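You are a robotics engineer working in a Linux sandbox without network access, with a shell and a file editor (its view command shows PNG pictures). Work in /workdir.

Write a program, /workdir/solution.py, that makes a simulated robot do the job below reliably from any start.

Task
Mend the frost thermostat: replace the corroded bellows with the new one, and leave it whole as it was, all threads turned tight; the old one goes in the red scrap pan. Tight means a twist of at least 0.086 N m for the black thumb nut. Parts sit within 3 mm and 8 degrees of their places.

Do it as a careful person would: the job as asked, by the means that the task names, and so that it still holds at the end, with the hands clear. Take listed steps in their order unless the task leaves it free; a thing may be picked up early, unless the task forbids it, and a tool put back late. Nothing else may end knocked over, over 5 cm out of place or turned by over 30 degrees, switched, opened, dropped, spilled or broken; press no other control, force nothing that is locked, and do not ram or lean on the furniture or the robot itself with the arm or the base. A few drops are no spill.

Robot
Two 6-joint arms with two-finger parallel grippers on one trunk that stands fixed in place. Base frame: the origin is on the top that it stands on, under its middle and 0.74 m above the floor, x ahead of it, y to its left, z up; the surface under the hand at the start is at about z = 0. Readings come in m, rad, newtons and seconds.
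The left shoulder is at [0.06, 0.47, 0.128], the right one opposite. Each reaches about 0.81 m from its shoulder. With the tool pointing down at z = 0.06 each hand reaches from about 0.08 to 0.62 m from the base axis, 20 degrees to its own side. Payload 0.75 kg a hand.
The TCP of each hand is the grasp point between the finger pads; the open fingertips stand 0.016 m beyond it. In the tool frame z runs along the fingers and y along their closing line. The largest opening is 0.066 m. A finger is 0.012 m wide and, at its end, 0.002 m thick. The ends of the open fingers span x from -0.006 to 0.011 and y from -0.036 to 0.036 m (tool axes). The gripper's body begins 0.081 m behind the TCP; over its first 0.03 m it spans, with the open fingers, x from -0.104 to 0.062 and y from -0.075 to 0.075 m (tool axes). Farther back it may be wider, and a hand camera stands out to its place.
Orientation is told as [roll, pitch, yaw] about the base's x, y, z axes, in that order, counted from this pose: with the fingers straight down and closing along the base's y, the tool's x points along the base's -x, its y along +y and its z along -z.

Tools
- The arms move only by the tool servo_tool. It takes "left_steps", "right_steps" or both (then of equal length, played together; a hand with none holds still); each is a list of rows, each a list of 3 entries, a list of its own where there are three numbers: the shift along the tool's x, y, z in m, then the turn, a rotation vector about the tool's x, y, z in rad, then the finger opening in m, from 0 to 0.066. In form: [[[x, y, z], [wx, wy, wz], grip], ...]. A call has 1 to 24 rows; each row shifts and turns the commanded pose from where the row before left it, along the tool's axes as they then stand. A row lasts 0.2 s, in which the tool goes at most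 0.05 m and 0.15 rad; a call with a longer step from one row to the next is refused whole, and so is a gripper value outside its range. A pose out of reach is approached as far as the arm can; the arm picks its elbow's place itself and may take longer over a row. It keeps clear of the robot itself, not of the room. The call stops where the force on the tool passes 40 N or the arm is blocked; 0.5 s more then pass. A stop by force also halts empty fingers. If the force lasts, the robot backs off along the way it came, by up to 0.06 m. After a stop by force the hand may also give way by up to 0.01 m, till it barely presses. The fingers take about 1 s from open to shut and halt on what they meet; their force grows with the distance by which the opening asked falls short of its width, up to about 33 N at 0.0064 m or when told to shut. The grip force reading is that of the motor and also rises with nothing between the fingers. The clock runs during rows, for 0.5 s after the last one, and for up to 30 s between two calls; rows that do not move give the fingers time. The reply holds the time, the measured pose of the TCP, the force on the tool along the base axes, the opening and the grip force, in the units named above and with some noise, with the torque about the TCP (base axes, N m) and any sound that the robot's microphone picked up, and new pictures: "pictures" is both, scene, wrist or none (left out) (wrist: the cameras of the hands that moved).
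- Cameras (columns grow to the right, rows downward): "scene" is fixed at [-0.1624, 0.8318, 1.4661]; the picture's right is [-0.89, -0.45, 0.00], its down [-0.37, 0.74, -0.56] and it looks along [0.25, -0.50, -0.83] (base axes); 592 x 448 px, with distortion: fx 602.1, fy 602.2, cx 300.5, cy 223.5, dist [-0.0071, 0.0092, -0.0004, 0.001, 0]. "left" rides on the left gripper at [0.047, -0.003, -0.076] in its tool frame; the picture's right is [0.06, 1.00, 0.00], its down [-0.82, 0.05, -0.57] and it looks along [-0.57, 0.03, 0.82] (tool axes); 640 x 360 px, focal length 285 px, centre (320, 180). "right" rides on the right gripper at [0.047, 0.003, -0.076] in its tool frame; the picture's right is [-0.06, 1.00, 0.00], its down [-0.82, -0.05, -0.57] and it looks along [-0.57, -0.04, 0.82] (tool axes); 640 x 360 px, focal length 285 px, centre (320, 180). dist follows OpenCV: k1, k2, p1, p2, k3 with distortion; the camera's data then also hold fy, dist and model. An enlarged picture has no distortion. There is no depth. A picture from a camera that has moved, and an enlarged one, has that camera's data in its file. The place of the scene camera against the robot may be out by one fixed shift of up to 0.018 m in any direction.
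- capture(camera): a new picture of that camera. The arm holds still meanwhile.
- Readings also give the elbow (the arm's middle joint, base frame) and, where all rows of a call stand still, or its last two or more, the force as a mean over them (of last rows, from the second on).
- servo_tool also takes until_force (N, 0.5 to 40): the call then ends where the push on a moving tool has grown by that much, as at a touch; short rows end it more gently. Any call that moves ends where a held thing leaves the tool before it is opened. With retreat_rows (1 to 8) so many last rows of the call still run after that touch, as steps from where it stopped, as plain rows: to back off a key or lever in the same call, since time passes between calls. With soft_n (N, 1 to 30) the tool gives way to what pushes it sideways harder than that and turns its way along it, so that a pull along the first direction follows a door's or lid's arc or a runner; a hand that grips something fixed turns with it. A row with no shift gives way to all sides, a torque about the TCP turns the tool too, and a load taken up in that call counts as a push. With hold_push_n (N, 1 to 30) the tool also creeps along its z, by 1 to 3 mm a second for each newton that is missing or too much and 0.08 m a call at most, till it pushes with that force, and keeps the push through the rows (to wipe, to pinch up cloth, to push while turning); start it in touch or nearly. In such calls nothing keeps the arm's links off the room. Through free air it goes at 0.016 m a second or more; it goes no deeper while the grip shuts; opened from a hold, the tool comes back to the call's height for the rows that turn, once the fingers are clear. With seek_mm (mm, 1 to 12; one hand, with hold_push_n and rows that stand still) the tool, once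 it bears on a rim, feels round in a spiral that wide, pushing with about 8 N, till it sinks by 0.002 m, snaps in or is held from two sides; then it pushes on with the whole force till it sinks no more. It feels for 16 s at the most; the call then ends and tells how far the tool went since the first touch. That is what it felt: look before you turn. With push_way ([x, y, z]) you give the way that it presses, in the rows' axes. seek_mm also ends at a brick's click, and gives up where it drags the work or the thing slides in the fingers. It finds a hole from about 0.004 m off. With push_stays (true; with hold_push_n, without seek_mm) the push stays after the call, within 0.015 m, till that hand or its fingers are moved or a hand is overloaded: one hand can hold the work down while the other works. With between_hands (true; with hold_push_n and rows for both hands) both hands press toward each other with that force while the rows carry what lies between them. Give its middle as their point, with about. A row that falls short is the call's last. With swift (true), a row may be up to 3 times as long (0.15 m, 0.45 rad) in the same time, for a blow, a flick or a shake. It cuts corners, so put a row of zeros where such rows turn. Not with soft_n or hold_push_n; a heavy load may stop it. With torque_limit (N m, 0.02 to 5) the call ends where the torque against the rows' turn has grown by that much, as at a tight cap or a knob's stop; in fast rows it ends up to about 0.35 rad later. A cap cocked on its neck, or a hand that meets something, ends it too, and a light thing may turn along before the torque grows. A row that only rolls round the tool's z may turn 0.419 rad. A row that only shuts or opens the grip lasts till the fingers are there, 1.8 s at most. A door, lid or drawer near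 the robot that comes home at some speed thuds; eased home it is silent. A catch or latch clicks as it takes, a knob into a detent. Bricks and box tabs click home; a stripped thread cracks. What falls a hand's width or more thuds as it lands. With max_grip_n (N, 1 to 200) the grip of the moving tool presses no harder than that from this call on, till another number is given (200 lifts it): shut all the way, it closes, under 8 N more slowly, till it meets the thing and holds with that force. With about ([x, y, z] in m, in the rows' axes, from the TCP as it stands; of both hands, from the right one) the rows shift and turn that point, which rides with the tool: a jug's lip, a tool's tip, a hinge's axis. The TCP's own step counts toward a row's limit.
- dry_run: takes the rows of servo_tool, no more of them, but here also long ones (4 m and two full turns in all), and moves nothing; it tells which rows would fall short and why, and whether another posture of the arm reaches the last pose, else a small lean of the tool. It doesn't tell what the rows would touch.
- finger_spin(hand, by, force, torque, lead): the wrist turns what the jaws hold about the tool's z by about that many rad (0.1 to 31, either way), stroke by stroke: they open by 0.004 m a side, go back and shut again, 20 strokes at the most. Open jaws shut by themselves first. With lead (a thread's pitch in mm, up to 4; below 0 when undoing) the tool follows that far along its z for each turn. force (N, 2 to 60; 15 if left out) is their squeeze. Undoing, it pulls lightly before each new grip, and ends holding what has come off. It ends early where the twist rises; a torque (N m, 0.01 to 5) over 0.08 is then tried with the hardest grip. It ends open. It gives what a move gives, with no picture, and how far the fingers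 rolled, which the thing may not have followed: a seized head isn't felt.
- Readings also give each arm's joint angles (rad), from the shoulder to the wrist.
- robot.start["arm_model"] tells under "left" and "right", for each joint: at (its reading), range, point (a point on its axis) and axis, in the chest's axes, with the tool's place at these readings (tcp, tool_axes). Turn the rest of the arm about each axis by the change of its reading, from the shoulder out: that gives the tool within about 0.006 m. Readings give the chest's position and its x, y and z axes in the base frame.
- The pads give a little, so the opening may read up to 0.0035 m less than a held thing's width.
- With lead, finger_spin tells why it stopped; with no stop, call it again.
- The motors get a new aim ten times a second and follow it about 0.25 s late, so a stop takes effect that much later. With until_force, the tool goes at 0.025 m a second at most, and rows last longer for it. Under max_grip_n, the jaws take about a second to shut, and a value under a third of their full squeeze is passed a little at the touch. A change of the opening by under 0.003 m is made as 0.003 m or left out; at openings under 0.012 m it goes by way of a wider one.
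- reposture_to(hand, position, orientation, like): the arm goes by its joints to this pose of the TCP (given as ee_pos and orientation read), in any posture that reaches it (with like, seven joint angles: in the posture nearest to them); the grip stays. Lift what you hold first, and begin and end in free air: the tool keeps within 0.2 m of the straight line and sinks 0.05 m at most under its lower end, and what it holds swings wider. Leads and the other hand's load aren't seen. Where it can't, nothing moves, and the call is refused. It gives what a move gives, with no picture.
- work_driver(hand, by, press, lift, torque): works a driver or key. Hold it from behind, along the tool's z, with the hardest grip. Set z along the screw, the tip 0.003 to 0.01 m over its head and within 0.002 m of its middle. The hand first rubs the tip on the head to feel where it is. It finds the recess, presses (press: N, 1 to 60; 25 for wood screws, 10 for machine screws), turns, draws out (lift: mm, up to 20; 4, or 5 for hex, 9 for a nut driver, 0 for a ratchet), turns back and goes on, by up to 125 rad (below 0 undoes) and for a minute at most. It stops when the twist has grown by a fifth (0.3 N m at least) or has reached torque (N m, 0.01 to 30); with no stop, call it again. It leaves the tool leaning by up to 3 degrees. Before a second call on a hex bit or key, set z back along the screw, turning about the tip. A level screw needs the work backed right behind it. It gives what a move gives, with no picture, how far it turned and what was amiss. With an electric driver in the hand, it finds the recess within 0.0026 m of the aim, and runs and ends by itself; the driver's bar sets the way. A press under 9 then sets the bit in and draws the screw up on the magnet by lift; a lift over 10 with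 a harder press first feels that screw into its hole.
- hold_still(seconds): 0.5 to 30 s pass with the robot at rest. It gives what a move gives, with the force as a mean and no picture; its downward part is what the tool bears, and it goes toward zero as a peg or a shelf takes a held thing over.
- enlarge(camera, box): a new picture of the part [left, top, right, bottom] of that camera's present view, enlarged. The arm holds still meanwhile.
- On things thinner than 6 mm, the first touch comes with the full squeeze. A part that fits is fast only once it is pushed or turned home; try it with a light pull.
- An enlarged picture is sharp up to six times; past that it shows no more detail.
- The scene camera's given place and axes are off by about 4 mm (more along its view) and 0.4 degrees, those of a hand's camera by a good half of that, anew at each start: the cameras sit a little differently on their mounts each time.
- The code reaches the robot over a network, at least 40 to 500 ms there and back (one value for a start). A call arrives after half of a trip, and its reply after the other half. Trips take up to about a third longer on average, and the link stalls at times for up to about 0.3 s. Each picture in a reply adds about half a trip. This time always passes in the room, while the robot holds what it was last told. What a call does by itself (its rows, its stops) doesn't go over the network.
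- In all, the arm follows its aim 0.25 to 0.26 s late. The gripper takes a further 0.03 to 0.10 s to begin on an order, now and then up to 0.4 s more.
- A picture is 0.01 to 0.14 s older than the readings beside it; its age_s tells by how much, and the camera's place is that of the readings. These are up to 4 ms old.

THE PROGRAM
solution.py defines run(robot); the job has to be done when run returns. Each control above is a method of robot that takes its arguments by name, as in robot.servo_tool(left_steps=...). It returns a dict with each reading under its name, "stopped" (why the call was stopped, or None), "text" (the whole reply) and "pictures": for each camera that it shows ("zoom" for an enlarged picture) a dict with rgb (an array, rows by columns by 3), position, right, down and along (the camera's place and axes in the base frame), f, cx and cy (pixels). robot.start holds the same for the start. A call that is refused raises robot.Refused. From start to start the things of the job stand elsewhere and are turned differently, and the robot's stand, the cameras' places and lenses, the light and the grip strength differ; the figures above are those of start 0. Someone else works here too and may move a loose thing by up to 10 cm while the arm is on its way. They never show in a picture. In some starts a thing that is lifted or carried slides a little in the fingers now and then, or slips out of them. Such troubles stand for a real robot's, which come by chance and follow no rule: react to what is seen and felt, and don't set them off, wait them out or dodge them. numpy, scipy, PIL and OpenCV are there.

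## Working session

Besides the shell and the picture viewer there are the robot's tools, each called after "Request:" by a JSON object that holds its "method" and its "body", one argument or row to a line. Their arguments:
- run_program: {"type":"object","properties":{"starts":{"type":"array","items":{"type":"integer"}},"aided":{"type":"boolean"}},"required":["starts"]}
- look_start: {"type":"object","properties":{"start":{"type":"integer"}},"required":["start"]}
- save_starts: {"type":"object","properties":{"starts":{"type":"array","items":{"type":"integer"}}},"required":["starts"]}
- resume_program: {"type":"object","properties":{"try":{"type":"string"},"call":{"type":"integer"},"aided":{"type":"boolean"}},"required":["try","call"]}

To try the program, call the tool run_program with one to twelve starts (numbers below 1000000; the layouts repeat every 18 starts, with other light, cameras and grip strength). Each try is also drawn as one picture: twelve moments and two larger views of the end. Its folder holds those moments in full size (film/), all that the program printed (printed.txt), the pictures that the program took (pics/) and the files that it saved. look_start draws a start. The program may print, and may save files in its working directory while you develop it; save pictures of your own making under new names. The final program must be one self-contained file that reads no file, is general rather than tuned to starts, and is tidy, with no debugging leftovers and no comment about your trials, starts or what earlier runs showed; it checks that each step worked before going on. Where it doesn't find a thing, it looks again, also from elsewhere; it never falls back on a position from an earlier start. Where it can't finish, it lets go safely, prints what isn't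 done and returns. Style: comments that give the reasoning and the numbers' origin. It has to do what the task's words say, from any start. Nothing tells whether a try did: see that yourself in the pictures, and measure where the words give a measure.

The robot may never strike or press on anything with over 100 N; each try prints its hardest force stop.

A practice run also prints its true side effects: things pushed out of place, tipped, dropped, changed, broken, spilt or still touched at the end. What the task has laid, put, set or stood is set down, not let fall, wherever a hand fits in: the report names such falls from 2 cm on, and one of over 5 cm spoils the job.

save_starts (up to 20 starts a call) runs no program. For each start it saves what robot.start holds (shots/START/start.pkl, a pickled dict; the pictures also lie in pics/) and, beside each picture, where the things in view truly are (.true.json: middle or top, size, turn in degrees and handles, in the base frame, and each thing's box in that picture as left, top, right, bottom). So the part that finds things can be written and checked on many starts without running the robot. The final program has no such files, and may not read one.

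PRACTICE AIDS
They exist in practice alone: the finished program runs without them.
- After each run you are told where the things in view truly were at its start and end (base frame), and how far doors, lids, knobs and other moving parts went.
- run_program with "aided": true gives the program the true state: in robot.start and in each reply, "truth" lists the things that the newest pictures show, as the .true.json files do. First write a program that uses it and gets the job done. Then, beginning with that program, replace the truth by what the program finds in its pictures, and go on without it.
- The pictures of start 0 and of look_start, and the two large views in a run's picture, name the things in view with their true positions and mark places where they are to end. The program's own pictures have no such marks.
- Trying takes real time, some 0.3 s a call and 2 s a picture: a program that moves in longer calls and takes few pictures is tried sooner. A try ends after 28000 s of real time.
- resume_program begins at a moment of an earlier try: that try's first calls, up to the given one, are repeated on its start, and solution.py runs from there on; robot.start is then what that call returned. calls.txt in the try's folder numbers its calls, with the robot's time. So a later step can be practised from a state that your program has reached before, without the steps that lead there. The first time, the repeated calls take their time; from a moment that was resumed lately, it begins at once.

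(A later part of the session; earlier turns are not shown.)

```bash
cd /workdir; cat src/00_geometry.py src/10_arm.py
```

```text
from functools import cached_property

import cv2
import numpy as np
from scipy.linalg import block_diag
from scipy.spatial.distance import cdist
from scipy.spatial.transform import Rotation

MM = 0.001
DEG = np.pi / 180
CUBE = np.array([(x, y, z) for x in (-1, 1) for y in (-1, 1) for z in (-1, 1)])


# ---------------------------------------------------------------- poses (4 x 4, metres)

def pose(R=None, p=(0, 0, 0)):
    T = np.eye(4)
    if R is not None:
        T[:3, :3] = R
    T[:3, 3] = p
    return T


def inv(T):
    return pose(T[:3, :3].T, -T[:3, :3].T @ T[:3, 3])


def rot(v):
    return cv2.Rodrigues(np.asarray(v, float))[0]


def rotvec(R):
    return Rotation.from_matrix(R).as_rotvec()


def apply(T, points):
    return np.asarray(points) @ T[:3, :3].T + T[:3, 3]


def flat(x, y, yaw=0.0, z=0.0):
    """The pose of something that stands upright."""
    return pose(rot([0, 0, yaw]), (x, y, z))


def shift(x=0.0, y=0.0, z=0.0):
    """A shift given in millimetres."""
    return pose(None, (x * MM, y * MM, z * MM))


def raised(T, mm):
    return shift(z=mm) @ T


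def yaw_of(T):
    return np.arctan2(T[1, 0], T[0, 0])


def tilt_of(T):
    return np.arccos(np.clip(T[2, 2], -1, 1))


def wrap(angle, period=2 * np.pi):
    return (angle + period / 2) % period - period / 2


def gap(A, B):
    """The shift and the turn (base axes) that lead from pose A to pose B."""
    return np.r_[B[:3, 3] - A[:3, 3], rotvec(B[:3, :3] @ A[:3, :3].T)]


def moved(T, step):
    return pose(rot(step[3:]) @ T[:3, :3], T[:3, 3] + step[:3])


def adjoint(T):
    """Takes a small shift and turn along the axes of T to the axes that T is given in."""
    R = T[:3, :3]
    return np.block([[R, np.cross(np.eye(3), T[:3, 3]) @ R], [0 * R, R]])


def norm(v):
    return float(np.linalg.norm(v))


class Trouble(Exception):
    """A step did not work, and trying again did not help."""


# ---------------------------------------------------------------- the arms

FINGERS_DOWN = np.diag([-1.0, 1.0, -1.0])
JOINTS = [0, 1, 3, 4, 5, 6]          # the third of the seven listed joints does not move
OPEN = 0.066
# A joint is a spring towards its aim. It slips once it lags by more than BAND, and creeps inside
# that band with the time constant CREEP. All three were measured with slow ramps and steps.
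STIFFNESS = np.array([70.0, 220.0, 400.0, 20.0, 60.0, 10.0])            # N m / rad
BAND = np.array([0.25, 1.08, 0.57, 0.18, 0.43, 0.35]) * DEG
CREEP = np.array([13.0, 28.0, 8.5, 30.0, 18.0, 12.0])                   # s
SAG = np.array([0.0, -0.8, 0.0, 0.3, 0.0, -0.2]) * DEG                    # aim - angle of a joint at ease
ROW, STILL = 0.2, (np.zeros(3), np.zeros(3))                            # s; a row that does not move
STRETCH = 0.598          # shoulder to wrist; 0.606 is the straight arm


class Kinematics:
    def __init__(self, model, chest):
        self.at = np.array(model["at"])[JOINTS]
        self.limits = np.array(model["range"])[JOINTS]
        self.points = apply(chest, np.array(model["point"])[JOINTS])
        axes = np.array(model["axis"])[JOINTS] @ chest[:3, :3].T
        self.axes = axes / np.linalg.norm(axes, axis=1)[:, None]
        self.tool = chest @ pose(Rotation.from_matrix(np.array(model["tool_axes"]).T).as_matrix(), model["tcp"])
        self.roll_sign = np.sign(self.axes[5] @ self.tool[:3, 2])

    def chain(self, q):
        """The tool's pose, and a point on each joint's axis with that axis."""
        R, p, points, axes = np.eye(3), np.zeros(3), [], []
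        for axis, point, turn in zip(self.axes, self.points, q - self.at):
            here = R @ point + p
            points.append(here)
            axes.append(R @ axis)
            R = R @ rot(axis * turn)
            p = here - R @ point
        return pose(R, p) @ self.tool, np.array(points), np.array(axes)

    def forward(self, q):
        return self.chain(q)[0]

    def jacobian(self, q):
        T, points, axes = self.chain(q)
        return T, np.c_[np.cross(axes, T[:3, 3] - points), axes].T

    def inverse(self, T, q):
        for _ in range(30):
            now, J = self.jacobian(q)
            error = gap(now, T)
            if np.abs(error).max() < 1e-6:
                break
            step = np.linalg.solve(J.T @ J + 1e-7 * np.eye(6), J.T @ error)
            q = q + step * min(1.0, 0.3 / (np.abs(step).max() + 1e-12))
        return q

    def to_wrist(self, T):
        """From the shoulder to the wrist's middle, with the tool at T."""
        return apply(T @ inv(self.tool), self.points[4]) - self.points[1]

    def solve(self, T):
        """The angles for pose T with the elbow up and the wrist not flipped over."""
        way, way_at_start = self.to_wrist(T), self.to_wrist(self.tool)
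        waist = self.at[0] + self.axes[0, 2] * wrap(np.arctan2(way[1], way[0]) - np.arctan2(way_at_start[1], way_at_start[0]))
        q = np.array([waist, 0.2, 1.3, 0.0, 1.3, 0.0])
        q[5] = self.roll_sign * yaw_of(inv(self.forward(q)) @ T)
        q = self.inverse(T, q)
        return np.r_[q[:5], wrap(q[5])]


class Arm:
    """One arm: steers the soft, sticky joints to where the hand should truly be."""

    def __init__(self, robot, name, start, model):
        self.robot, self.name, self.other = robot, name, None
        self.kin = Kinematics(model, pose(np.array(start["chest axes"]).T, start["chest position"]))
        self.offset = np.zeros(6)        # true joint angles minus the read ones, learnt from the pictures
        self.opening, self.told_opening, self.hold, self.heard = OPEN, OPEN, None, ""
        self.read(start)
        self.aim, self.seen_at = self.q + SAG, self.q
        self.ease, self.ease_doubt = SAG.copy(), np.full(6, (0.5 * DEG) ** 2)

    def read(self, reply):
        name = self.name
        told = pose(Rotation.from_euler("xyz", reply[name + "_orientation"]).as_matrix() @ FINGERS_DOWN,
                    reply[name + "_ee_pos"])
        # Angles are told in steps of 0.1 degrees, the place in steps of 0.1 mm: weigh them so.
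        q = np.array(reply[name + "_joint angles"])[JOINTS]
        T, J = self.kin.jacobian(q)
        weight = np.r_[np.full(3, 1 / 0.04e-3), np.full(3, 1 / (0.035 * DEG))]
        A = J * weight[:, None]
        self.q = q + np.linalg.solve(A.T @ A + np.eye(6) / (0.04 * DEG) ** 2, A.T @ (weight * gap(T, told)))
        self.time = reply["t"]
        self.width = reply[name + "_gripper_width"]
        self.force = np.array(reply[name + "_contact_force"])
        self.torque = np.array(reply[name + "_torque"])

    @property
    def T(self):
        """The true pose of the hand, as far as it is known."""
        return self.kin.forward(self.q + self.offset)

    @property
    def roll_angle(self):
        """The last joint's angle, counted clockwise as seen from above a hand that points down."""
        return self.kin.roll_sign * self.q[5]

    def correct(self, error):
        self.offset = self.offset + error

    def angles_for(self, T, near=None):
        return self.kin.inverse(T, (self.q if near is None else near) + self.offset) - self.offset

    def reach(self, T):
        """The angles for pose T, or None where the arm cannot work well: stretched, at a limit, or with a straight wrist."""
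        if not 0.2 < norm(self.kin.to_wrist(T)) < STRETCH:
            return None
        q = self.kin.solve(T) - self.offset
        inside = (np.abs(q - self.kin.limits.mean(1)) < np.ptp(self.kin.limits, axis=1) / 2 - 0.1).all()
        return q if inside and q[4] > 0.4 and abs(q[3]) < 1.4 else None

    def play(self, steps, end, **options):
        """One call with these steps, after which the joints aim at end. Returns why it was stopped, if it was."""
        # A row that only works the fingers lasts till they are there; they go first, so that they drag nothing along.
        steps = [STILL] * (self.opening != self.told_opening) + steps
        rows = [[np.asarray(move).tolist(), np.asarray(turn).tolist(), float(self.opening)] for move, turn in steps]
        reply = self.robot.servo_tool(**{self.name + "_steps": rows}, **options)
        self.read(reply)
        self.other.read(reply)
        self.heard += " ".join(line for line in reply["text"].split("\n") if line.startswith("heard"))
        self.told_opening = self.opening
        self.aim = end
        # A stop makes the measured pose the commanded one, for both arms.
        for arm in (self, self.other) if reply["stopped"] else ():
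            arm.aim, arm.ease_doubt = arm.q, np.full(6, (0.5 * DEG) ** 2)
        if "left the tool" in str(reply["stopped"]):
            raise Trouble("something has slipped from the %s hand" % self.name)
        return reply["stopped"]

    def resync(self):
        """Rows are steps from a commanded pose that is never told. In free air, this makes it known again."""
        self.aim, T = self.q, self.kin.forward(self.q)
        reply = self.robot.reposture_to(hand=self.name, position=T[:3, 3].tolist(), like=np.insert(self.q, 2, 0).tolist(),
                                        orientation=Rotation.from_matrix(T[:3, :3] @ FINGERS_DOWN).as_euler("xyz").tolist())
        self.read(reply)

    def send(self, aims, free=True, **options):
        """Play one row for each set of joint aims. In free air, learn from the outcome where the joints are at ease."""
        for first in range(0, len(aims), 23):
            part, q, time = [self.aim] + aims[first:first + 23], self.q, self.time
            poses = [self.kin.forward(aim) for aim in part]
            steps = [inv(A) @ B for A, B in zip(poses, poses[1:])]
            stopped = self.play([(D[:3, 3], rotvec(D[:3, :3])) for D in steps], part[-1], **options)
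            if stopped:
                return stopped
            if free:
                self.learn_ease(q, part, self.time - time)
        return None

    def learn_ease(self, q, aims, duration):
        def outcome(ease):
            angle = q
            spans = [max(duration - ROW * len(aims) - 0.1, 0.0)] + [ROW] * (len(aims) - 2) + [0.5]
            for aim, span in zip(aims, spans):
                lag = np.clip(aim - ease - angle, -BAND, BAND)
                angle = aim - ease - lag * np.exp(-span / CREEP)
            return angle
        probe = np.sqrt(self.ease_doubt)
        slope = (outcome(self.ease + probe) - outcome(self.ease - probe)) / (2 * probe)
        self.ease_doubt = self.ease_doubt + (0.02 * DEG) ** 2 + min(0.3 * norm(self.q - q), 0.2) * (1.0 * DEG) ** 2
        noise = (0.04 * DEG) ** 2 + (0.12 * DEG * slope) ** 2
        gain = self.ease_doubt * slope / (self.ease_doubt * slope ** 2 + noise)
        surprise = self.q - outcome(self.ease)
        if np.abs(surprise).max() > 1.5 * DEG:      # friction cannot explain this: something was in the way
            return
        self.ease = np.clip(self.ease + gain * surprise, SAG - 1.2 * DEG, SAG + 1.2 * DEG)
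        self.ease_doubt = self.ease_doubt * (1 - gain * slope)

    def ramp(self, start, end, speed=0.1):
        """Joint aims, one a row, that lead evenly from start to end within the limits of a row."""
        way = [self.kin.forward(q) for q in np.linspace(start, end, 6)]
        step = 5 * np.array([gap(A, B) for A, B in zip(way, way[1:])])
        count = max(np.linalg.norm(step[:, :3], axis=1).max() / (speed * ROW), np.linalg.norm(step[:, 3:], axis=1).max() / 0.135,
                    np.abs(end - start)[:5].max() / 0.1, 1)
        return list(np.linspace(start, end, int(np.ceil(count)) + 1)[1:])

    def stride(self, *targets, speed=0.1, dwell=4, **options):
        """Take the joints through these sets of angles."""
        aims, here = [self.aim], self.q
        for target in np.clip(targets, *(self.kin.limits + [0.04, -0.04]).T):
            change = target - here
            # Lead by most of the friction band for a real move; a tiny one is left to the creep, which
            # cannot overshoot. The shoulder hardly creeps, so it is led sooner.
            lead = np.sign(change) * np.minimum(np.abs(change) * [2, 8, 2, 2, 2, 2], [0.7, 0.88, 0.7, 0.7, 0.7, 0.7] * BAND)
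            first, last = here + self.ease + lead, target + self.ease + lead
            leg = self.ramp(first, last, speed)
            aims += self.ramp(aims[-1], first) + leg if len(leg) > 1 else self.ramp(aims[-1], last)
            here = target
        return self.send(aims[1:] + aims[-1:] * dwell, **options)

    def roll(self, angle, step=0.35, **options):
        """Turn about the tool's z alone; such rows may be longer. Clockwise from above is positive."""
        count = max(int(np.ceil(abs(angle) / step)), 1)
        rows = [(np.zeros(3), [0, 0, angle / count])] * count + [STILL]
        return self.play(rows, self.aim + np.eye(6)[5] * self.kin.roll_sign * angle, **options)

    def nudge(self, T, **options):
        """A small move, made by the wrist where a slight lean allows it: the wrist sticks least."""
        error = gap(self.T, T)
        lean = norm(error[3:])
        error[3:] *= max(0.0, 1 - 0.3 * DEG / (lean + 1e-9))
        if norm(error[:3]) > 4 * MM or lean > 1.2 * DEG:
            return self.stride(self.angles_for(T), **options)
        weight = np.array([1, 1, 0.5, 0.04, 0.04, 0.08])
        A = self.kin.jacobian(self.q + self.offset)[1] * weight[:, None]
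        reluctance = np.diag([0.1, 0.01, 0.15, 0.03, 0.03, 0.01]) ** 2
        return self.stride(self.q + np.linalg.solve(A.T @ A + reluctance, A.T @ (weight * error)), **options)

    def settle(self, T, within=0.5, tries=6, **options):
        """Bring the hand to pose T, to within so many mm sideways."""
        for _ in range(tries):
            error = gap(self.T, T)
            if norm(error[:2]) < within * MM and abs(error[2]) < (within + 0.4) * MM and norm(error[3:]) < 1.2 * DEG:
                return True
            self.nudge(T, **options)
        return False

    def come_down(self, T, within):
        """Arrive at pose T from above, so that the joints have taken up their slack and will go on straight."""
        aim = T
        for _ in range(4):
            self.stride(self.angles_for(raised(aim, 8)), self.angles_for(aim), speed=0.03, dwell=0, free=False)
            error = gap(self.T, T)
            print("      come_down", error[:3] / MM, error[3:] / DEG)  # DEV
            if norm(error[:2]) < within * MM and abs(error[2]) < 2 * MM and norm(error[3:]) < 0.8 * DEG:
                return
            aim = moved(aim, 0.6 * error)

    def go_on(self, mm):
        """Go on downwards by so many mm."""
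        start = self.T
        aims = [self.aim + self.angles_for(raised(start, -part)) - self.q for part in np.linspace(0, mm, 2 + int(mm / 4))[1:]]
        return self.send(aims + aims[-1:], free=False)

    def loaded(self, q, force):
        """The aims with which the hand, held at angles q, exerts this force (base axes)."""
        torque = self.kin.jacobian(q)[1][:3].T @ force
        spring = torque / STIFFNESS
        return q + self.ease + spring + np.clip(3 * spring, -0.85 * BAND, 0.85 * BAND)

    def push(self, force, q=None, dwell=2, **options):
        aim = self.loaded(self.q if q is None else q, np.asarray(force, float))
        return self.send(self.ramp(self.aim, aim, 0.02) + [aim] * dwell, free=False, **options)

    def grip(self, opening, **options):
        self.opening = opening
        return self.send([self.aim] * 2, free=False, **options)
```

```bash
cd /workdir; cat src/20_vision.py src/25_parts.py
```

```text
# ---------------------------------------------------------------- shapes and how they look

# Each colour as the cameras mostly show it, and how far its three tones (see below) stray with the light.
COLOURS = dict(table=((82, 98, 68), (0.6, 0.09, 0.14)), black=((50, 46, 42), (0.4, 0.09, 0.12)),
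               grey=((78, 73, 70), (0.35, 0.09, 0.12)), white=((205, 195, 175), (0.27, 0.11, 0.14)),
               red=((180, 42, 32), (0.6, 0.5, 0.4)), green=((45, 130, 52), (0.6, 0.35, 0.2)),
               brass=((195, 145, 48), (0.45, 0.2, 0.25)), rust=((85, 64, 42), (0.4, 0.16, 0.16)),
               printed=((225, 218, 205), (0.25, 0.11, 0.14)))
NAMES = list(COLOURS)
TABLE, GREEN, PRINTED = NAMES.index("table"), NAMES.index("green"), NAMES.index("printed")
DULL = len(NAMES)        # mirrors its surroundings or hardly shows: it hides things but gives no edges


def tone(rgb):
    """Brightness and two hues, on a log scale so that shade only shifts the first."""
    r, g, b = np.moveaxis(np.log(np.asarray(rgb, np.float32) + 20), -1, 0)
    return np.stack([(r + g + b) / 3, 1.6 * (r - g), b - (r + g) / 2], -1)


TONES = np.vstack([tone([rgb for rgb, _ in COLOURS.values()]), np.zeros(3)])


class Solid:
    """An upright box or cylinder between two corners (given in mm)."""

    def __init__(self, is_round, colour, low, high):
        self.is_round, self.colour = is_round, NAMES.index(colour) if colour else DULL
        self.low, self.high = np.array(low) * MM, np.array(high) * MM
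        self.middle, self.half = (self.low + self.high) / 2, (self.high - self.low) / 2

    def hit(self, eye, rays):
        """How far along each ray it is met (inf if never), and on which face."""
        a, b = (self.low - eye) / rays, (self.high - eye) / rays
        near, far = np.minimum(a, b), np.maximum(a, b)
        if self.is_round:
            c = eye[:2] - self.middle[:2]
            A, B = (rays[:, :2] ** 2).sum(1), rays[:, :2] @ c
            root = np.sqrt(np.maximum(B * B - A * (c @ c - self.half[0] ** 2), 0))
            near[:, :2], far[:, :2] = ((-B - root) / A)[:, None], ((-B + root) / A)[:, None]
        depth = near.max(1)
        return np.where((depth < far.min(1)) & (depth > 0), depth, np.inf), near.argmax(1)

    def outline(self, eye, step):
        """Points along every line that may show as an edge, each with the line's direction."""
        lines, parts = [], []
        if self.is_round:
            radius, to_eye = self.half[0], eye[:2] - self.middle[:2]
            turns = np.linspace(0, 2 * np.pi, max(10, int(2 * np.pi * radius / step)), endpoint=False)
            ring = np.c_[np.cos(turns), np.sin(turns), 0 * turns]
            for z in (1, -1) if self.half[2] > 0.2 * MM else (1,):
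                parts.append(np.c_[self.middle + (ring + [0, 0, z]) * self.half, np.cross([0, 0, 1], ring)])
            if norm(to_eye) > radius:
                for turn in np.arctan2(to_eye[1], to_eye[0]) + np.array([1, -1]) * np.arccos(radius / norm(to_eye)):
                    lines.append(([np.cos(turn), np.sin(turn), 0], 2))
        else:
            lines = [(np.roll([0, u, v], axis), axis) for axis in range(3) for u in (-1, 1) for v in (-1, 1)]
        for centre, axis in lines:
            count, along = int(2 * self.half[axis] / step), np.eye(3)[axis]
            spread = (2 * np.arange(count)[:, None] + 1) / max(count, 1) - 1
            parts.append(np.c_[self.middle + (centre + spread * along) * self.half, np.tile(along, (count, 1))])
        return np.vstack(parts)

    def distance(self, points):
        out = np.abs(points - self.middle)
        if self.is_round:
            out = np.stack([np.hypot(out[..., 0], out[..., 1]), out[..., 2]], -1) - self.half[1:]
        else:
            out = out - self.half
        return np.linalg.norm(np.maximum(out, 0), axis=-1) + np.minimum(out.max(-1), 0)


def box(colour, x0, x1, y0, y1, z0, z1):
    return Solid(False, colour, (x0, y0, z0), (x1, y1, z1))


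def disc(colour, radius, z0, z1, x=0.0, y=0.0):
    return Solid(True, colour, (x - radius, y - radius, z0), (x + radius, y + radius, z1))


def cast(shapes, rays):
    """Depth, colour and face number of what rays from the origin meet among (solids, pose) pairs."""
    depth, colour, face = np.full(len(rays), np.inf), np.zeros(len(rays), int), np.full(len(rays), -1)
    length = (rays ** 2).sum(1)
    for i, (solids, T) in enumerate(shapes):
        eye, turned = inv(T)[:3, 3], rays @ T[:3, :3] + 1e-12
        for k, solid in enumerate(solids):
            way = solid.middle - eye
            near = np.flatnonzero((turned @ way) ** 2 >= (way @ way - solid.half @ solid.half) * length)
            if len(near):
                here, side = solid.hit(eye, turned[near])
                nearer = here < depth[near]
                near = near[nearer]
                depth[near], colour[near], face[near] = here[nearer], solid.colour, 4 * (100 * i + k) + side[nearer]
    return depth, colour, face


def twisted(T, twist):
    """A pose after a small shift and turn along its own axes."""
    return T @ pose(rot(twist[3:]), twist[:3])


class Picture:
    def __init__(self, data):
        rgb, self.f = data["rgb"], data["f"]
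        self.centre = np.array([data["cx"], data["cy"]]) - 0.5       # pixel 0 covers 0 to 1
        if "dist" in data:
            K = np.array([[self.f, 0, self.centre[0]], [0, self.f, self.centre[1]], [0, 0, 1]])
            rgb = cv2.undistort(rgb, K, np.asarray(data["dist"], float))
        self.rgb, self.size = rgb, np.array(rgb.shape[1::-1])
        self.tone = tone(cv2.GaussianBlur(rgb.astype(np.float32), (0, 0), 0.6))
        self.hidden = np.zeros(rgb.shape[:2], np.uint8)
        axes = np.c_[data["right"], data["down"], data["along"]]
        self.told = pose(Rotation.from_matrix(axes).as_matrix(), data["position"])

    def pixels(self, points):
        return points[..., :2] / np.maximum(points[..., 2:], 1e-3) * self.f + self.centre

    def rays(self, pixels):
        return np.c_[(pixels - self.centre) / self.f, np.ones(len(pixels))]

    def hide(self, points):
        """Leave out what lies behind the hull of these points (camera axes)."""
        cv2.fillConvexPoly(self.hidden, cv2.convexHull(self.pixels(points).clip(-5000, 5000).astype(np.int32)), 1)

    def shows(self, pixels):
        u, v = np.moveaxis(np.clip(pixels, 0, self.size - 1).astype(int), -1, 0)
        return ((pixels > 3) & (pixels < self.size - 4)).all(-1) & (self.hidden[v, u] == 0)

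    @cached_property
    def likeness(self):
        """For each pixel and colour, 0 to 1: how well they agree. The green top shows the camera's colour cast."""
        tones = self.tone[self.hidden == 0]
        top = tones[(np.abs(tones - TONES[TABLE]) < [0.6, 0.18, 0.2]).all(1)]
        cast_off = (np.median(top, 0) - TONES[TABLE]) * [0.5, 1, 1] if len(top) > 5000 else 0
        layers = [1 / (1 + (((self.tone - cast_off - middle) / spread) ** 2).sum(-1) ** 2 / 25)
                  for middle, (_, spread) in zip(TONES, COLOURS.values())]
        # Unlike a white wall, printed paper has strokes on it.
        kernel = np.ones((17, 17))
        paper = cv2.morphologyEx(layers[PRINTED], cv2.MORPH_CLOSE, kernel) * (self.hidden == 0)
        strokes = (cv2.morphologyEx(self.tone[..., 0], cv2.MORPH_BLACKHAT, kernel) > 0.2) * (paper > 0.5)
        layers[PRINTED] = paper * np.minimum(cv2.blur(np.float32(strokes), (41, 41)) / 0.08, 1)
        return np.float32(layers + [0 * layers[0]]) * (self.hidden == 0)

    def edges(self, shapes, index):
        """The visible edge points of one shape: place on it, pixel, normal, and the step in tone to expect."""
        solids, T = shapes[index]
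        eye = inv(T)[:3, 3]
        step = 3.5 * norm(eye) / self.f
        found = [(k, solid.outline(eye, step)[:0 if solid.colour == DULL else None]) for k, solid in enumerate(solids)]
        lines = np.vstack([points for _, points in found])
        owner = 100 * index + np.concatenate([np.full(len(points), k) for k, points in found])
        seen = apply(T, lines[:, :3])
        at = self.pixels(seen)
        along = (self.pixels(apply(T, lines[:, :3] + 1e-4 * lines[:, 3:])) - at) / 1e-4
        length = np.linalg.norm(along, axis=1)
        keep = (seen[:, 2] > 0.02) & self.shows(at) & (length * seen[:, 2] > 0.3 * self.f)
        points, at, owner, seen = lines[keep, :3], at[keep], owner[keep], seen[keep]
        normal = along[keep, ::-1] * [-1, 1] / length[keep, None]
        depth, colour, face = (a.reshape(4, -1) for a in cast(
            shapes, self.rays(np.vstack([at + k * normal for k in (-0.1, 0.1, -1.8, 1.8)]))))
        keep = ((depth[:2].min(0) > seen[:, 2] - 0.8 * MM) & (face[0] != face[1]) & (face[:2] // 4 == owner).any(0)
                & (colour[:2] == colour[2:]).all(0))
        # Where a mirroring face borders on a coloured one, the edge shows but its step is unknown.
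        contrast = (TONES[colour[1]] - TONES[colour[0]]) * (colour[:2] != DULL).all(0)[:, None]
        return points[keep], at[keep], normal[keep], contrast[keep]

    def profiles(self, at, normal, contrast, reach):
        """How strongly the expected step shows across each edge, at every half pixel up to reach."""
        steps = np.arange(-reach - 1, reach + 1.1, 0.5)
        line = at[:, None] + normal[:, None] * steps[:, None]
        tones = 0
        for k in (-1.2, 0, 1.2):
            grid = (line + k * (normal[:, ::-1] * [1, -1])[:, None]).astype(np.float32)
            tones = tones + cv2.remap(self.tone, grid, None, cv2.INTER_LINEAR, borderMode=cv2.BORDER_REPLICATE) / 3
        change, size = tones[:, 4:] - tones[:, :-4], np.linalg.norm(contrast, axis=1)[:, None]
        # Shade and gloss can turn a step in brightness round; the step in hue remains.
        signed = np.maximum(*(np.einsum("nsc,nc->ns", change, way / np.maximum(np.linalg.norm(way, axis=1), 0.3)[:, None])
                              for way in (contrast, contrast * [0, 1, 1])))
        return steps[2:-2], np.maximum(np.where(size > 0.2, signed, 0.4 * np.linalg.norm(change, axis=2)), 0)

    def slopes(self, T, points, normal):
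        """How many pixels each edge moves along its normal for a twist of the shape."""
        seen = apply(T, points)
        across = np.c_[normal, -(normal * seen[:, :2]).sum(1) / seen[:, 2]] * self.f / seen[:, 2:] @ T[:3, :3]
        return np.c_[across, np.cross(points, across)]


def best_on_grid(J, doubt, steps, strength):
    """Try all values of the three twists that move the edges most, so that no near-by edge misleads the fit."""
    root = np.linalg.cholesky(doubt)
    power, ways = np.linalg.eigh(root.T @ J.T @ J @ root / len(J))
    ranges = [np.linspace(-3.2, 3.2, 2 * min(int(2.2 * np.sqrt(max(p, 0))), 13) + 1) for p in power[-3:]]
    grid = np.stack(np.meshgrid(*[r if len(r) > 1 else [0.0] for r in ranges]), -1).reshape(-1, 3)
    twists = grid @ (root @ ways[:, -3:]).T
    some = np.arange(0, len(J), 1 + len(J) // 200)
    value = cv2.blur(cv2.dilate(strength[some], np.ones((1, 3))), (3, 1))
    index = np.clip((twists @ J[some].T - steps[0]) * 2 + 0.5, 0, len(steps) - 1).astype(int)
    return twists[np.argmax(value[np.arange(len(some)), index].mean(1) - 0.002 * (grid ** 2).sum(1))]


def agreement(normals, found, unseen):
    """The share of the edges that were found, in the direction where it is worst; it is `unseen` where there are none.

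    Something that has slid along its length still matches with its long sides; this does not let it pass.
    """
    everything = normals.T @ normals + 4 * np.eye(2)
    return float(np.linalg.eigvals(np.linalg.solve(everything, normals.T * found @ normals + 4 * unseen * np.eye(2))).real.min())


def track(picture, shapes, count, doubt, unseen):
    """Fit the first count shapes to the picture; the others only hide them.

    Returns their twists, the information that the picture gives on these, and how well each
    shape and then all of them together agree with the picture.
    """
    twist, prior, reach = np.zeros(6 * count), np.linalg.inv(doubt), None
    for _ in range(3):
        now = [(solids, twisted(T, twist[6 * i:6 * i + 6]) if i < count else T) for i, (solids, T) in enumerate(shapes)]
        found = [picture.edges(now, i) for i in range(count)]
        owner = np.concatenate([np.full(len(edges[0]), i) for i, edges in enumerate(found)])
        if len(owner) < 8:
            return 0 * twist, 0 * doubt, np.full(count + 1, unseen)
        J = block_diag(*[picture.slopes(now[i][1], found[i][0], found[i][2]) for i in range(count)])
        first = reach is None
        reach = int(np.clip(2 + 4 * np.sqrt((J @ doubt * J).sum(1).mean()), 3, 40)) if first else max(2, min(reach // 2, 5))
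        _, at, normal, contrast = (np.vstack(column) for column in zip(*found))
        steps, step = picture.profiles(at, normal, contrast, reach)
        strength = step ** 2 / (step ** 2 + 0.1 ** 2) * np.sqrt(np.minimum(step / 0.6, 1))
        change = best_on_grid(J, doubt, steps, strength.astype(np.float32)) if first and reach > 4 else 0 * twist
        left, middle, right = step[:, :-2], step[:, 1:-1], step[:, 2:]
        places = steps[1:-1] + np.clip(0.25 * (left - right) / np.minimum(left - 2 * middle + right, -1e-9), -0.25, 0.25)
        strength = strength[:, 1:-1] * ((middle >= left) & (middle > right))
        rows, sure = np.arange(len(J)), np.linalg.norm(contrast, axis=1) > 0.2
        for width in np.geomspace(min(0.6 * reach, 2.5), 0.8, 4):
            likely = strength * np.exp(-0.5 * ((places - (J @ change)[:, None]) / width) ** 2)
            best = likely.argmax(1)
            weight = likely[rows, best] / (likely[rows, best] + 0.1)
            weighted = J.T * weight * np.where(sure, 1, 0.3) / (2 * width) ** 2    # neighbours share their errors
            information = weighted @ J
            change = np.linalg.solve(information + prior, weighted @ places[rows, best] - prior @ twist)
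        twist = twist + change
    picture.last = found, places[rows, best] - J @ change, weight * np.where(sure, 1, 0.3), J  # DEV
    sets = [sure & (owner == i) for i in range(count)] + [sure]
    return twist, information, np.array([agreement(normal[chosen], weight[chosen] > 0.45, unseen) for chosen in sets])


def surface(shapes, xy, side=1):
    """The height (-1 where there is none) and the colour of the shapes' top at these places; with side -1, their depth from below."""
    eye = pose(rot([np.pi * (side > 0), 0, 0]), (0, 0, 100.0 * side))       # from this far the rays are all but parallel
    rays = apply(inv(eye), np.c_[xy.reshape(-1, 2), np.zeros(xy.size // 2)])
    depth, colour, _ = cast([(solids, inv(eye) @ T) for solids, T in shapes], rays / rays[:, 2:])
    return np.where(np.isfinite(depth), 100.0 - depth, -1).reshape(xy.shape[:-1]), colour.reshape(xy.shape[:-1])


def pattern(shapes, size):
    """Points on top of the shapes with their colours, and a ring round them at the heights of their underside and top."""
    grid = np.arange(-8.5, 9) * size / 14
    xy = np.stack(np.meshgrid(grid, grid), -1)
    shapes = [([solid for solid in solids if solid.colour != DULL], T) for solids, T in shapes]
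    (top, colour), (minus_bottom, _) = surface(shapes, xy), surface(shapes, xy, -1)
    rim, minus_foot = cv2.dilate(top, np.ones((3, 3))), cv2.dilate(minus_bottom, np.ones((3, 3)))
    inside, ring = top > -1, (top == -1) & (rim > -1)
    return np.c_[xy[inside], top[inside]], colour[inside], np.c_[xy[ring], -minus_foot[ring]], np.c_[xy[ring], rim[ring]]


def vote(views, shapes, size, centre, radius, ground, turns, allowed):
    """Search round centre for where the colours in (picture, camera pose) views fit the shapes, at so many turns.

    They rest on the table or on top of the ground shapes.
    Returns the best few as (fit, pose); each plain view adds about 0.8 to the fit.
    """
    top, colour, low_ring, high_ring = pattern(shapes, size)
    main = np.bincount(colour).argmax()
    share = 1 / np.sqrt(np.bincount(colour)[colour])      # a small patch of another colour tells much
    normal = np.r_[-np.linalg.lstsq(top[:, :2] - top[:, :2].mean(0), top[:, 2], rcond=None)[0], 1]
    normal, maps = normal / norm(normal), []
    for picture, _ in views:
        like, visible = picture.likeness, picture.hidden == 0
        maps.append((np.pad(like - like[TABLE] - 0.15 * visible, ((0, 0), (1, 1), (1, 1))),
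                     np.pad(np.maximum(like[TABLE], like[GREEN] * (main != GREEN)) - like[main] - 0.4 * visible, 1)))

    def on_ground(places):
        return np.c_[places, np.maximum(surface(ground, places[:, :2])[0], 0)]

    def placed(places, points):
        x, y, yaw, z = places.T[..., None]
        return np.stack([x + np.cos(yaw) * points[:, 0] - np.sin(yaw) * points[:, 1],
                         y + np.sin(yaw) * points[:, 0] + np.cos(yaw) * points[:, 1], z + points[:, 2]], -1)

    def lookup(picture, C, points):
        u, v = np.moveaxis(np.clip(picture.pixels(apply(inv(C), points)) + 1.5, 0, picture.size + 1).astype(int), -1, 0)
        return v, u

    def fit(places, some=slice(None)):
        places = on_ground(places)
        tops, *rings = (placed(places, points[some]) for points in (top, low_ring, high_ring))
        middle, tip = np.moveaxis(placed(places, top.mean(0) + [0 * normal, normal]), 1, 0)
        total = 0
        for (picture, C), (inside, around) in zip(views, maps):
            # Seen edge on, a face would fit into any sliver of its colour.
            squarely = ((tip - middle) * (C[:3, 3] - middle)).sum(1) / np.linalg.norm(C[:3, 3] - middle, axis=1)
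            total += np.clip(squarely / 0.6, 0, 1) * (inside[(colour[some], *lookup(picture, C, tops))] @ share[some] / share[some].sum()
                                                      + 0.6 * np.maximum(*(around[lookup(picture, C, ring)] for ring in rings)).mean(1))
        return total

    def grid(reach, step, angles):
        line = np.arange(-np.floor(reach / step), np.floor(reach / step) + 1) * step
        return np.stack(np.meshgrid(line, line, np.unique(angles)), -1).reshape(-1, 3)

    step, turn = min(size / 7, 0.03), 2 * np.pi / turns
    places = grid(radius, step, np.arange(turns) * turn) + np.r_[centre, 0]
    places = places[(np.hypot(*(places[:, :2] - centre).T) < radius) & allowed(places)]
    scores = np.concatenate([fit(part, slice(0, None, 3)) for part in np.array_split(places, 1 + len(places) // 4000)])
    results = []
    for _ in range(5):
        best = places[scores.argmax()]
        scores[(np.hypot(*(places - best)[:, :2].T) < 0.3 * size) & (np.abs(wrap(places[:, 2] - best[2], np.pi / 2)) < 25 * DEG)] = -np.inf
        for fine in (3, 8):
            near = best + grid(2.01 / fine * step, step / fine, np.arange(-2, 3) * turn / fine * (turns > 1))
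            near_scores = fit(near)
            best = near[np.argmax(near_scores - 0.01 * np.hypot(*(near - best)[:, :2].T) / size)]
        results.append((near_scores.max(), flat(*on_ground(best[None])[0])))
    return sorted(results, key=lambda result: -result[0])


# ---------------------------------------------------------------- the things of the job
# Sizes in mm, fitted to close pictures of each part. A part's origin is the middle of its underside.

STUDS = (-30, 46)        # along the plate; the terminal block is at its -x end
PITCH, THREAD = 0.8 * MM, 6.05      # an M5 thread; turns from tight to free
AXIS = 8                 # bellows, spindle and knob stand here
PLATE = ([box("black", -61.35, 61.35, -27.55, 27.55, 0.3, 10.3), box("white", -51.75, -38.05, -16.85, 16.85, 10.3, 22)]
         + [disc("grey", 2.5, 22, 22.8, -45, y) for y in (-11, 0, 11)]
         + [solid for x in STUDS for solid in (disc(None, 4.65, 10.3, 32.8, x), disc("white", 4.65, 32.8, 33, x),
                                               disc("white", 2.55, 33, 47.3, x))])
BRIDGE = ([box(None, -47, 47, -12.1, 12.1, 0, 7.8), box("white", -47, 47, -12.1, 12.1, 7.8, 8),
           box("red", -11.75, 11.75, -10.65, 10.65, 8, 15), disc("brass", 5.05, 15, 19.1), disc("brass", 3.1, 19.1, 33.7)]
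          + [disc("black", 2.85, 8, 8.05, x - AXIS) for x in STUDS]
          + [box("brass", x - 2.5, x + 2.5, -15.4, 15.4, 12, 12.3) for x in (-6.15, 6.15)])
NUT = [disc("black", 7.6, 0.3, 9.6)]
NEW_BELLOWS = [disc("brass", 19, 6, 19.1), disc("brass", 3.75, 19.1, 20.8), disc(None, 8, 0, 6)]
OLD_BELLOWS = [disc("rust", 19, 6, 19.1), disc(None, 8, 0, 6)]
COVER = [box("white", -61.8, 61.8, -27.9, 27.9, 0, 47), disc("black", 4.5, 47, 47.05, AXIS)]
KNOB = [disc("grey", 21.8, 0, 2.2), disc("grey", 15.3, 2.2, 18.5), disc("white", 12, 18.5, 19)]
TRAY_FLOOR = 4


def tray(colour, x, y, height, wall=6):
    return [box(colour, -x, x, -y, y, 0, TRAY_FLOOR), box(colour, -x, x, -y, wall - y, 0, height),
            box(colour, -x, x, y - wall, y, 0, height), box(colour, -x, wall - x, -y, y, 0, height),
            box(colour, x - wall, x, -y, y, 0, height)]


SPARES_TRAY, SCRAP_PAN = tray("green", 65, 55, 24), tray("red", 70, 60, 30)
# The leaflet is an A3 card that leans back on a prop; its origin is under the card's middle.
CARD, CARD_PLACE = [box("printed", -210, 210, 0, 2, 0, 297)], pose(rot([-26.5 * DEG, 0, 0]), (0, -66 * MM, 0))
PROP = [box(None, -210, 210, 20, 130, 0, 150)]
# The robot's own middle post, which leans back from a round foot at the origin.
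POST_FOOT = [disc(None, 46, 0, 45), disc(None, 42, 45, 75), disc(None, 32, 75, 115)]
POST, POST_PLACE = [disc(None, 23, 0, 650)], pose(rot([0, -17.5 * DEG, 0]), (0, 0, 0.08))
```

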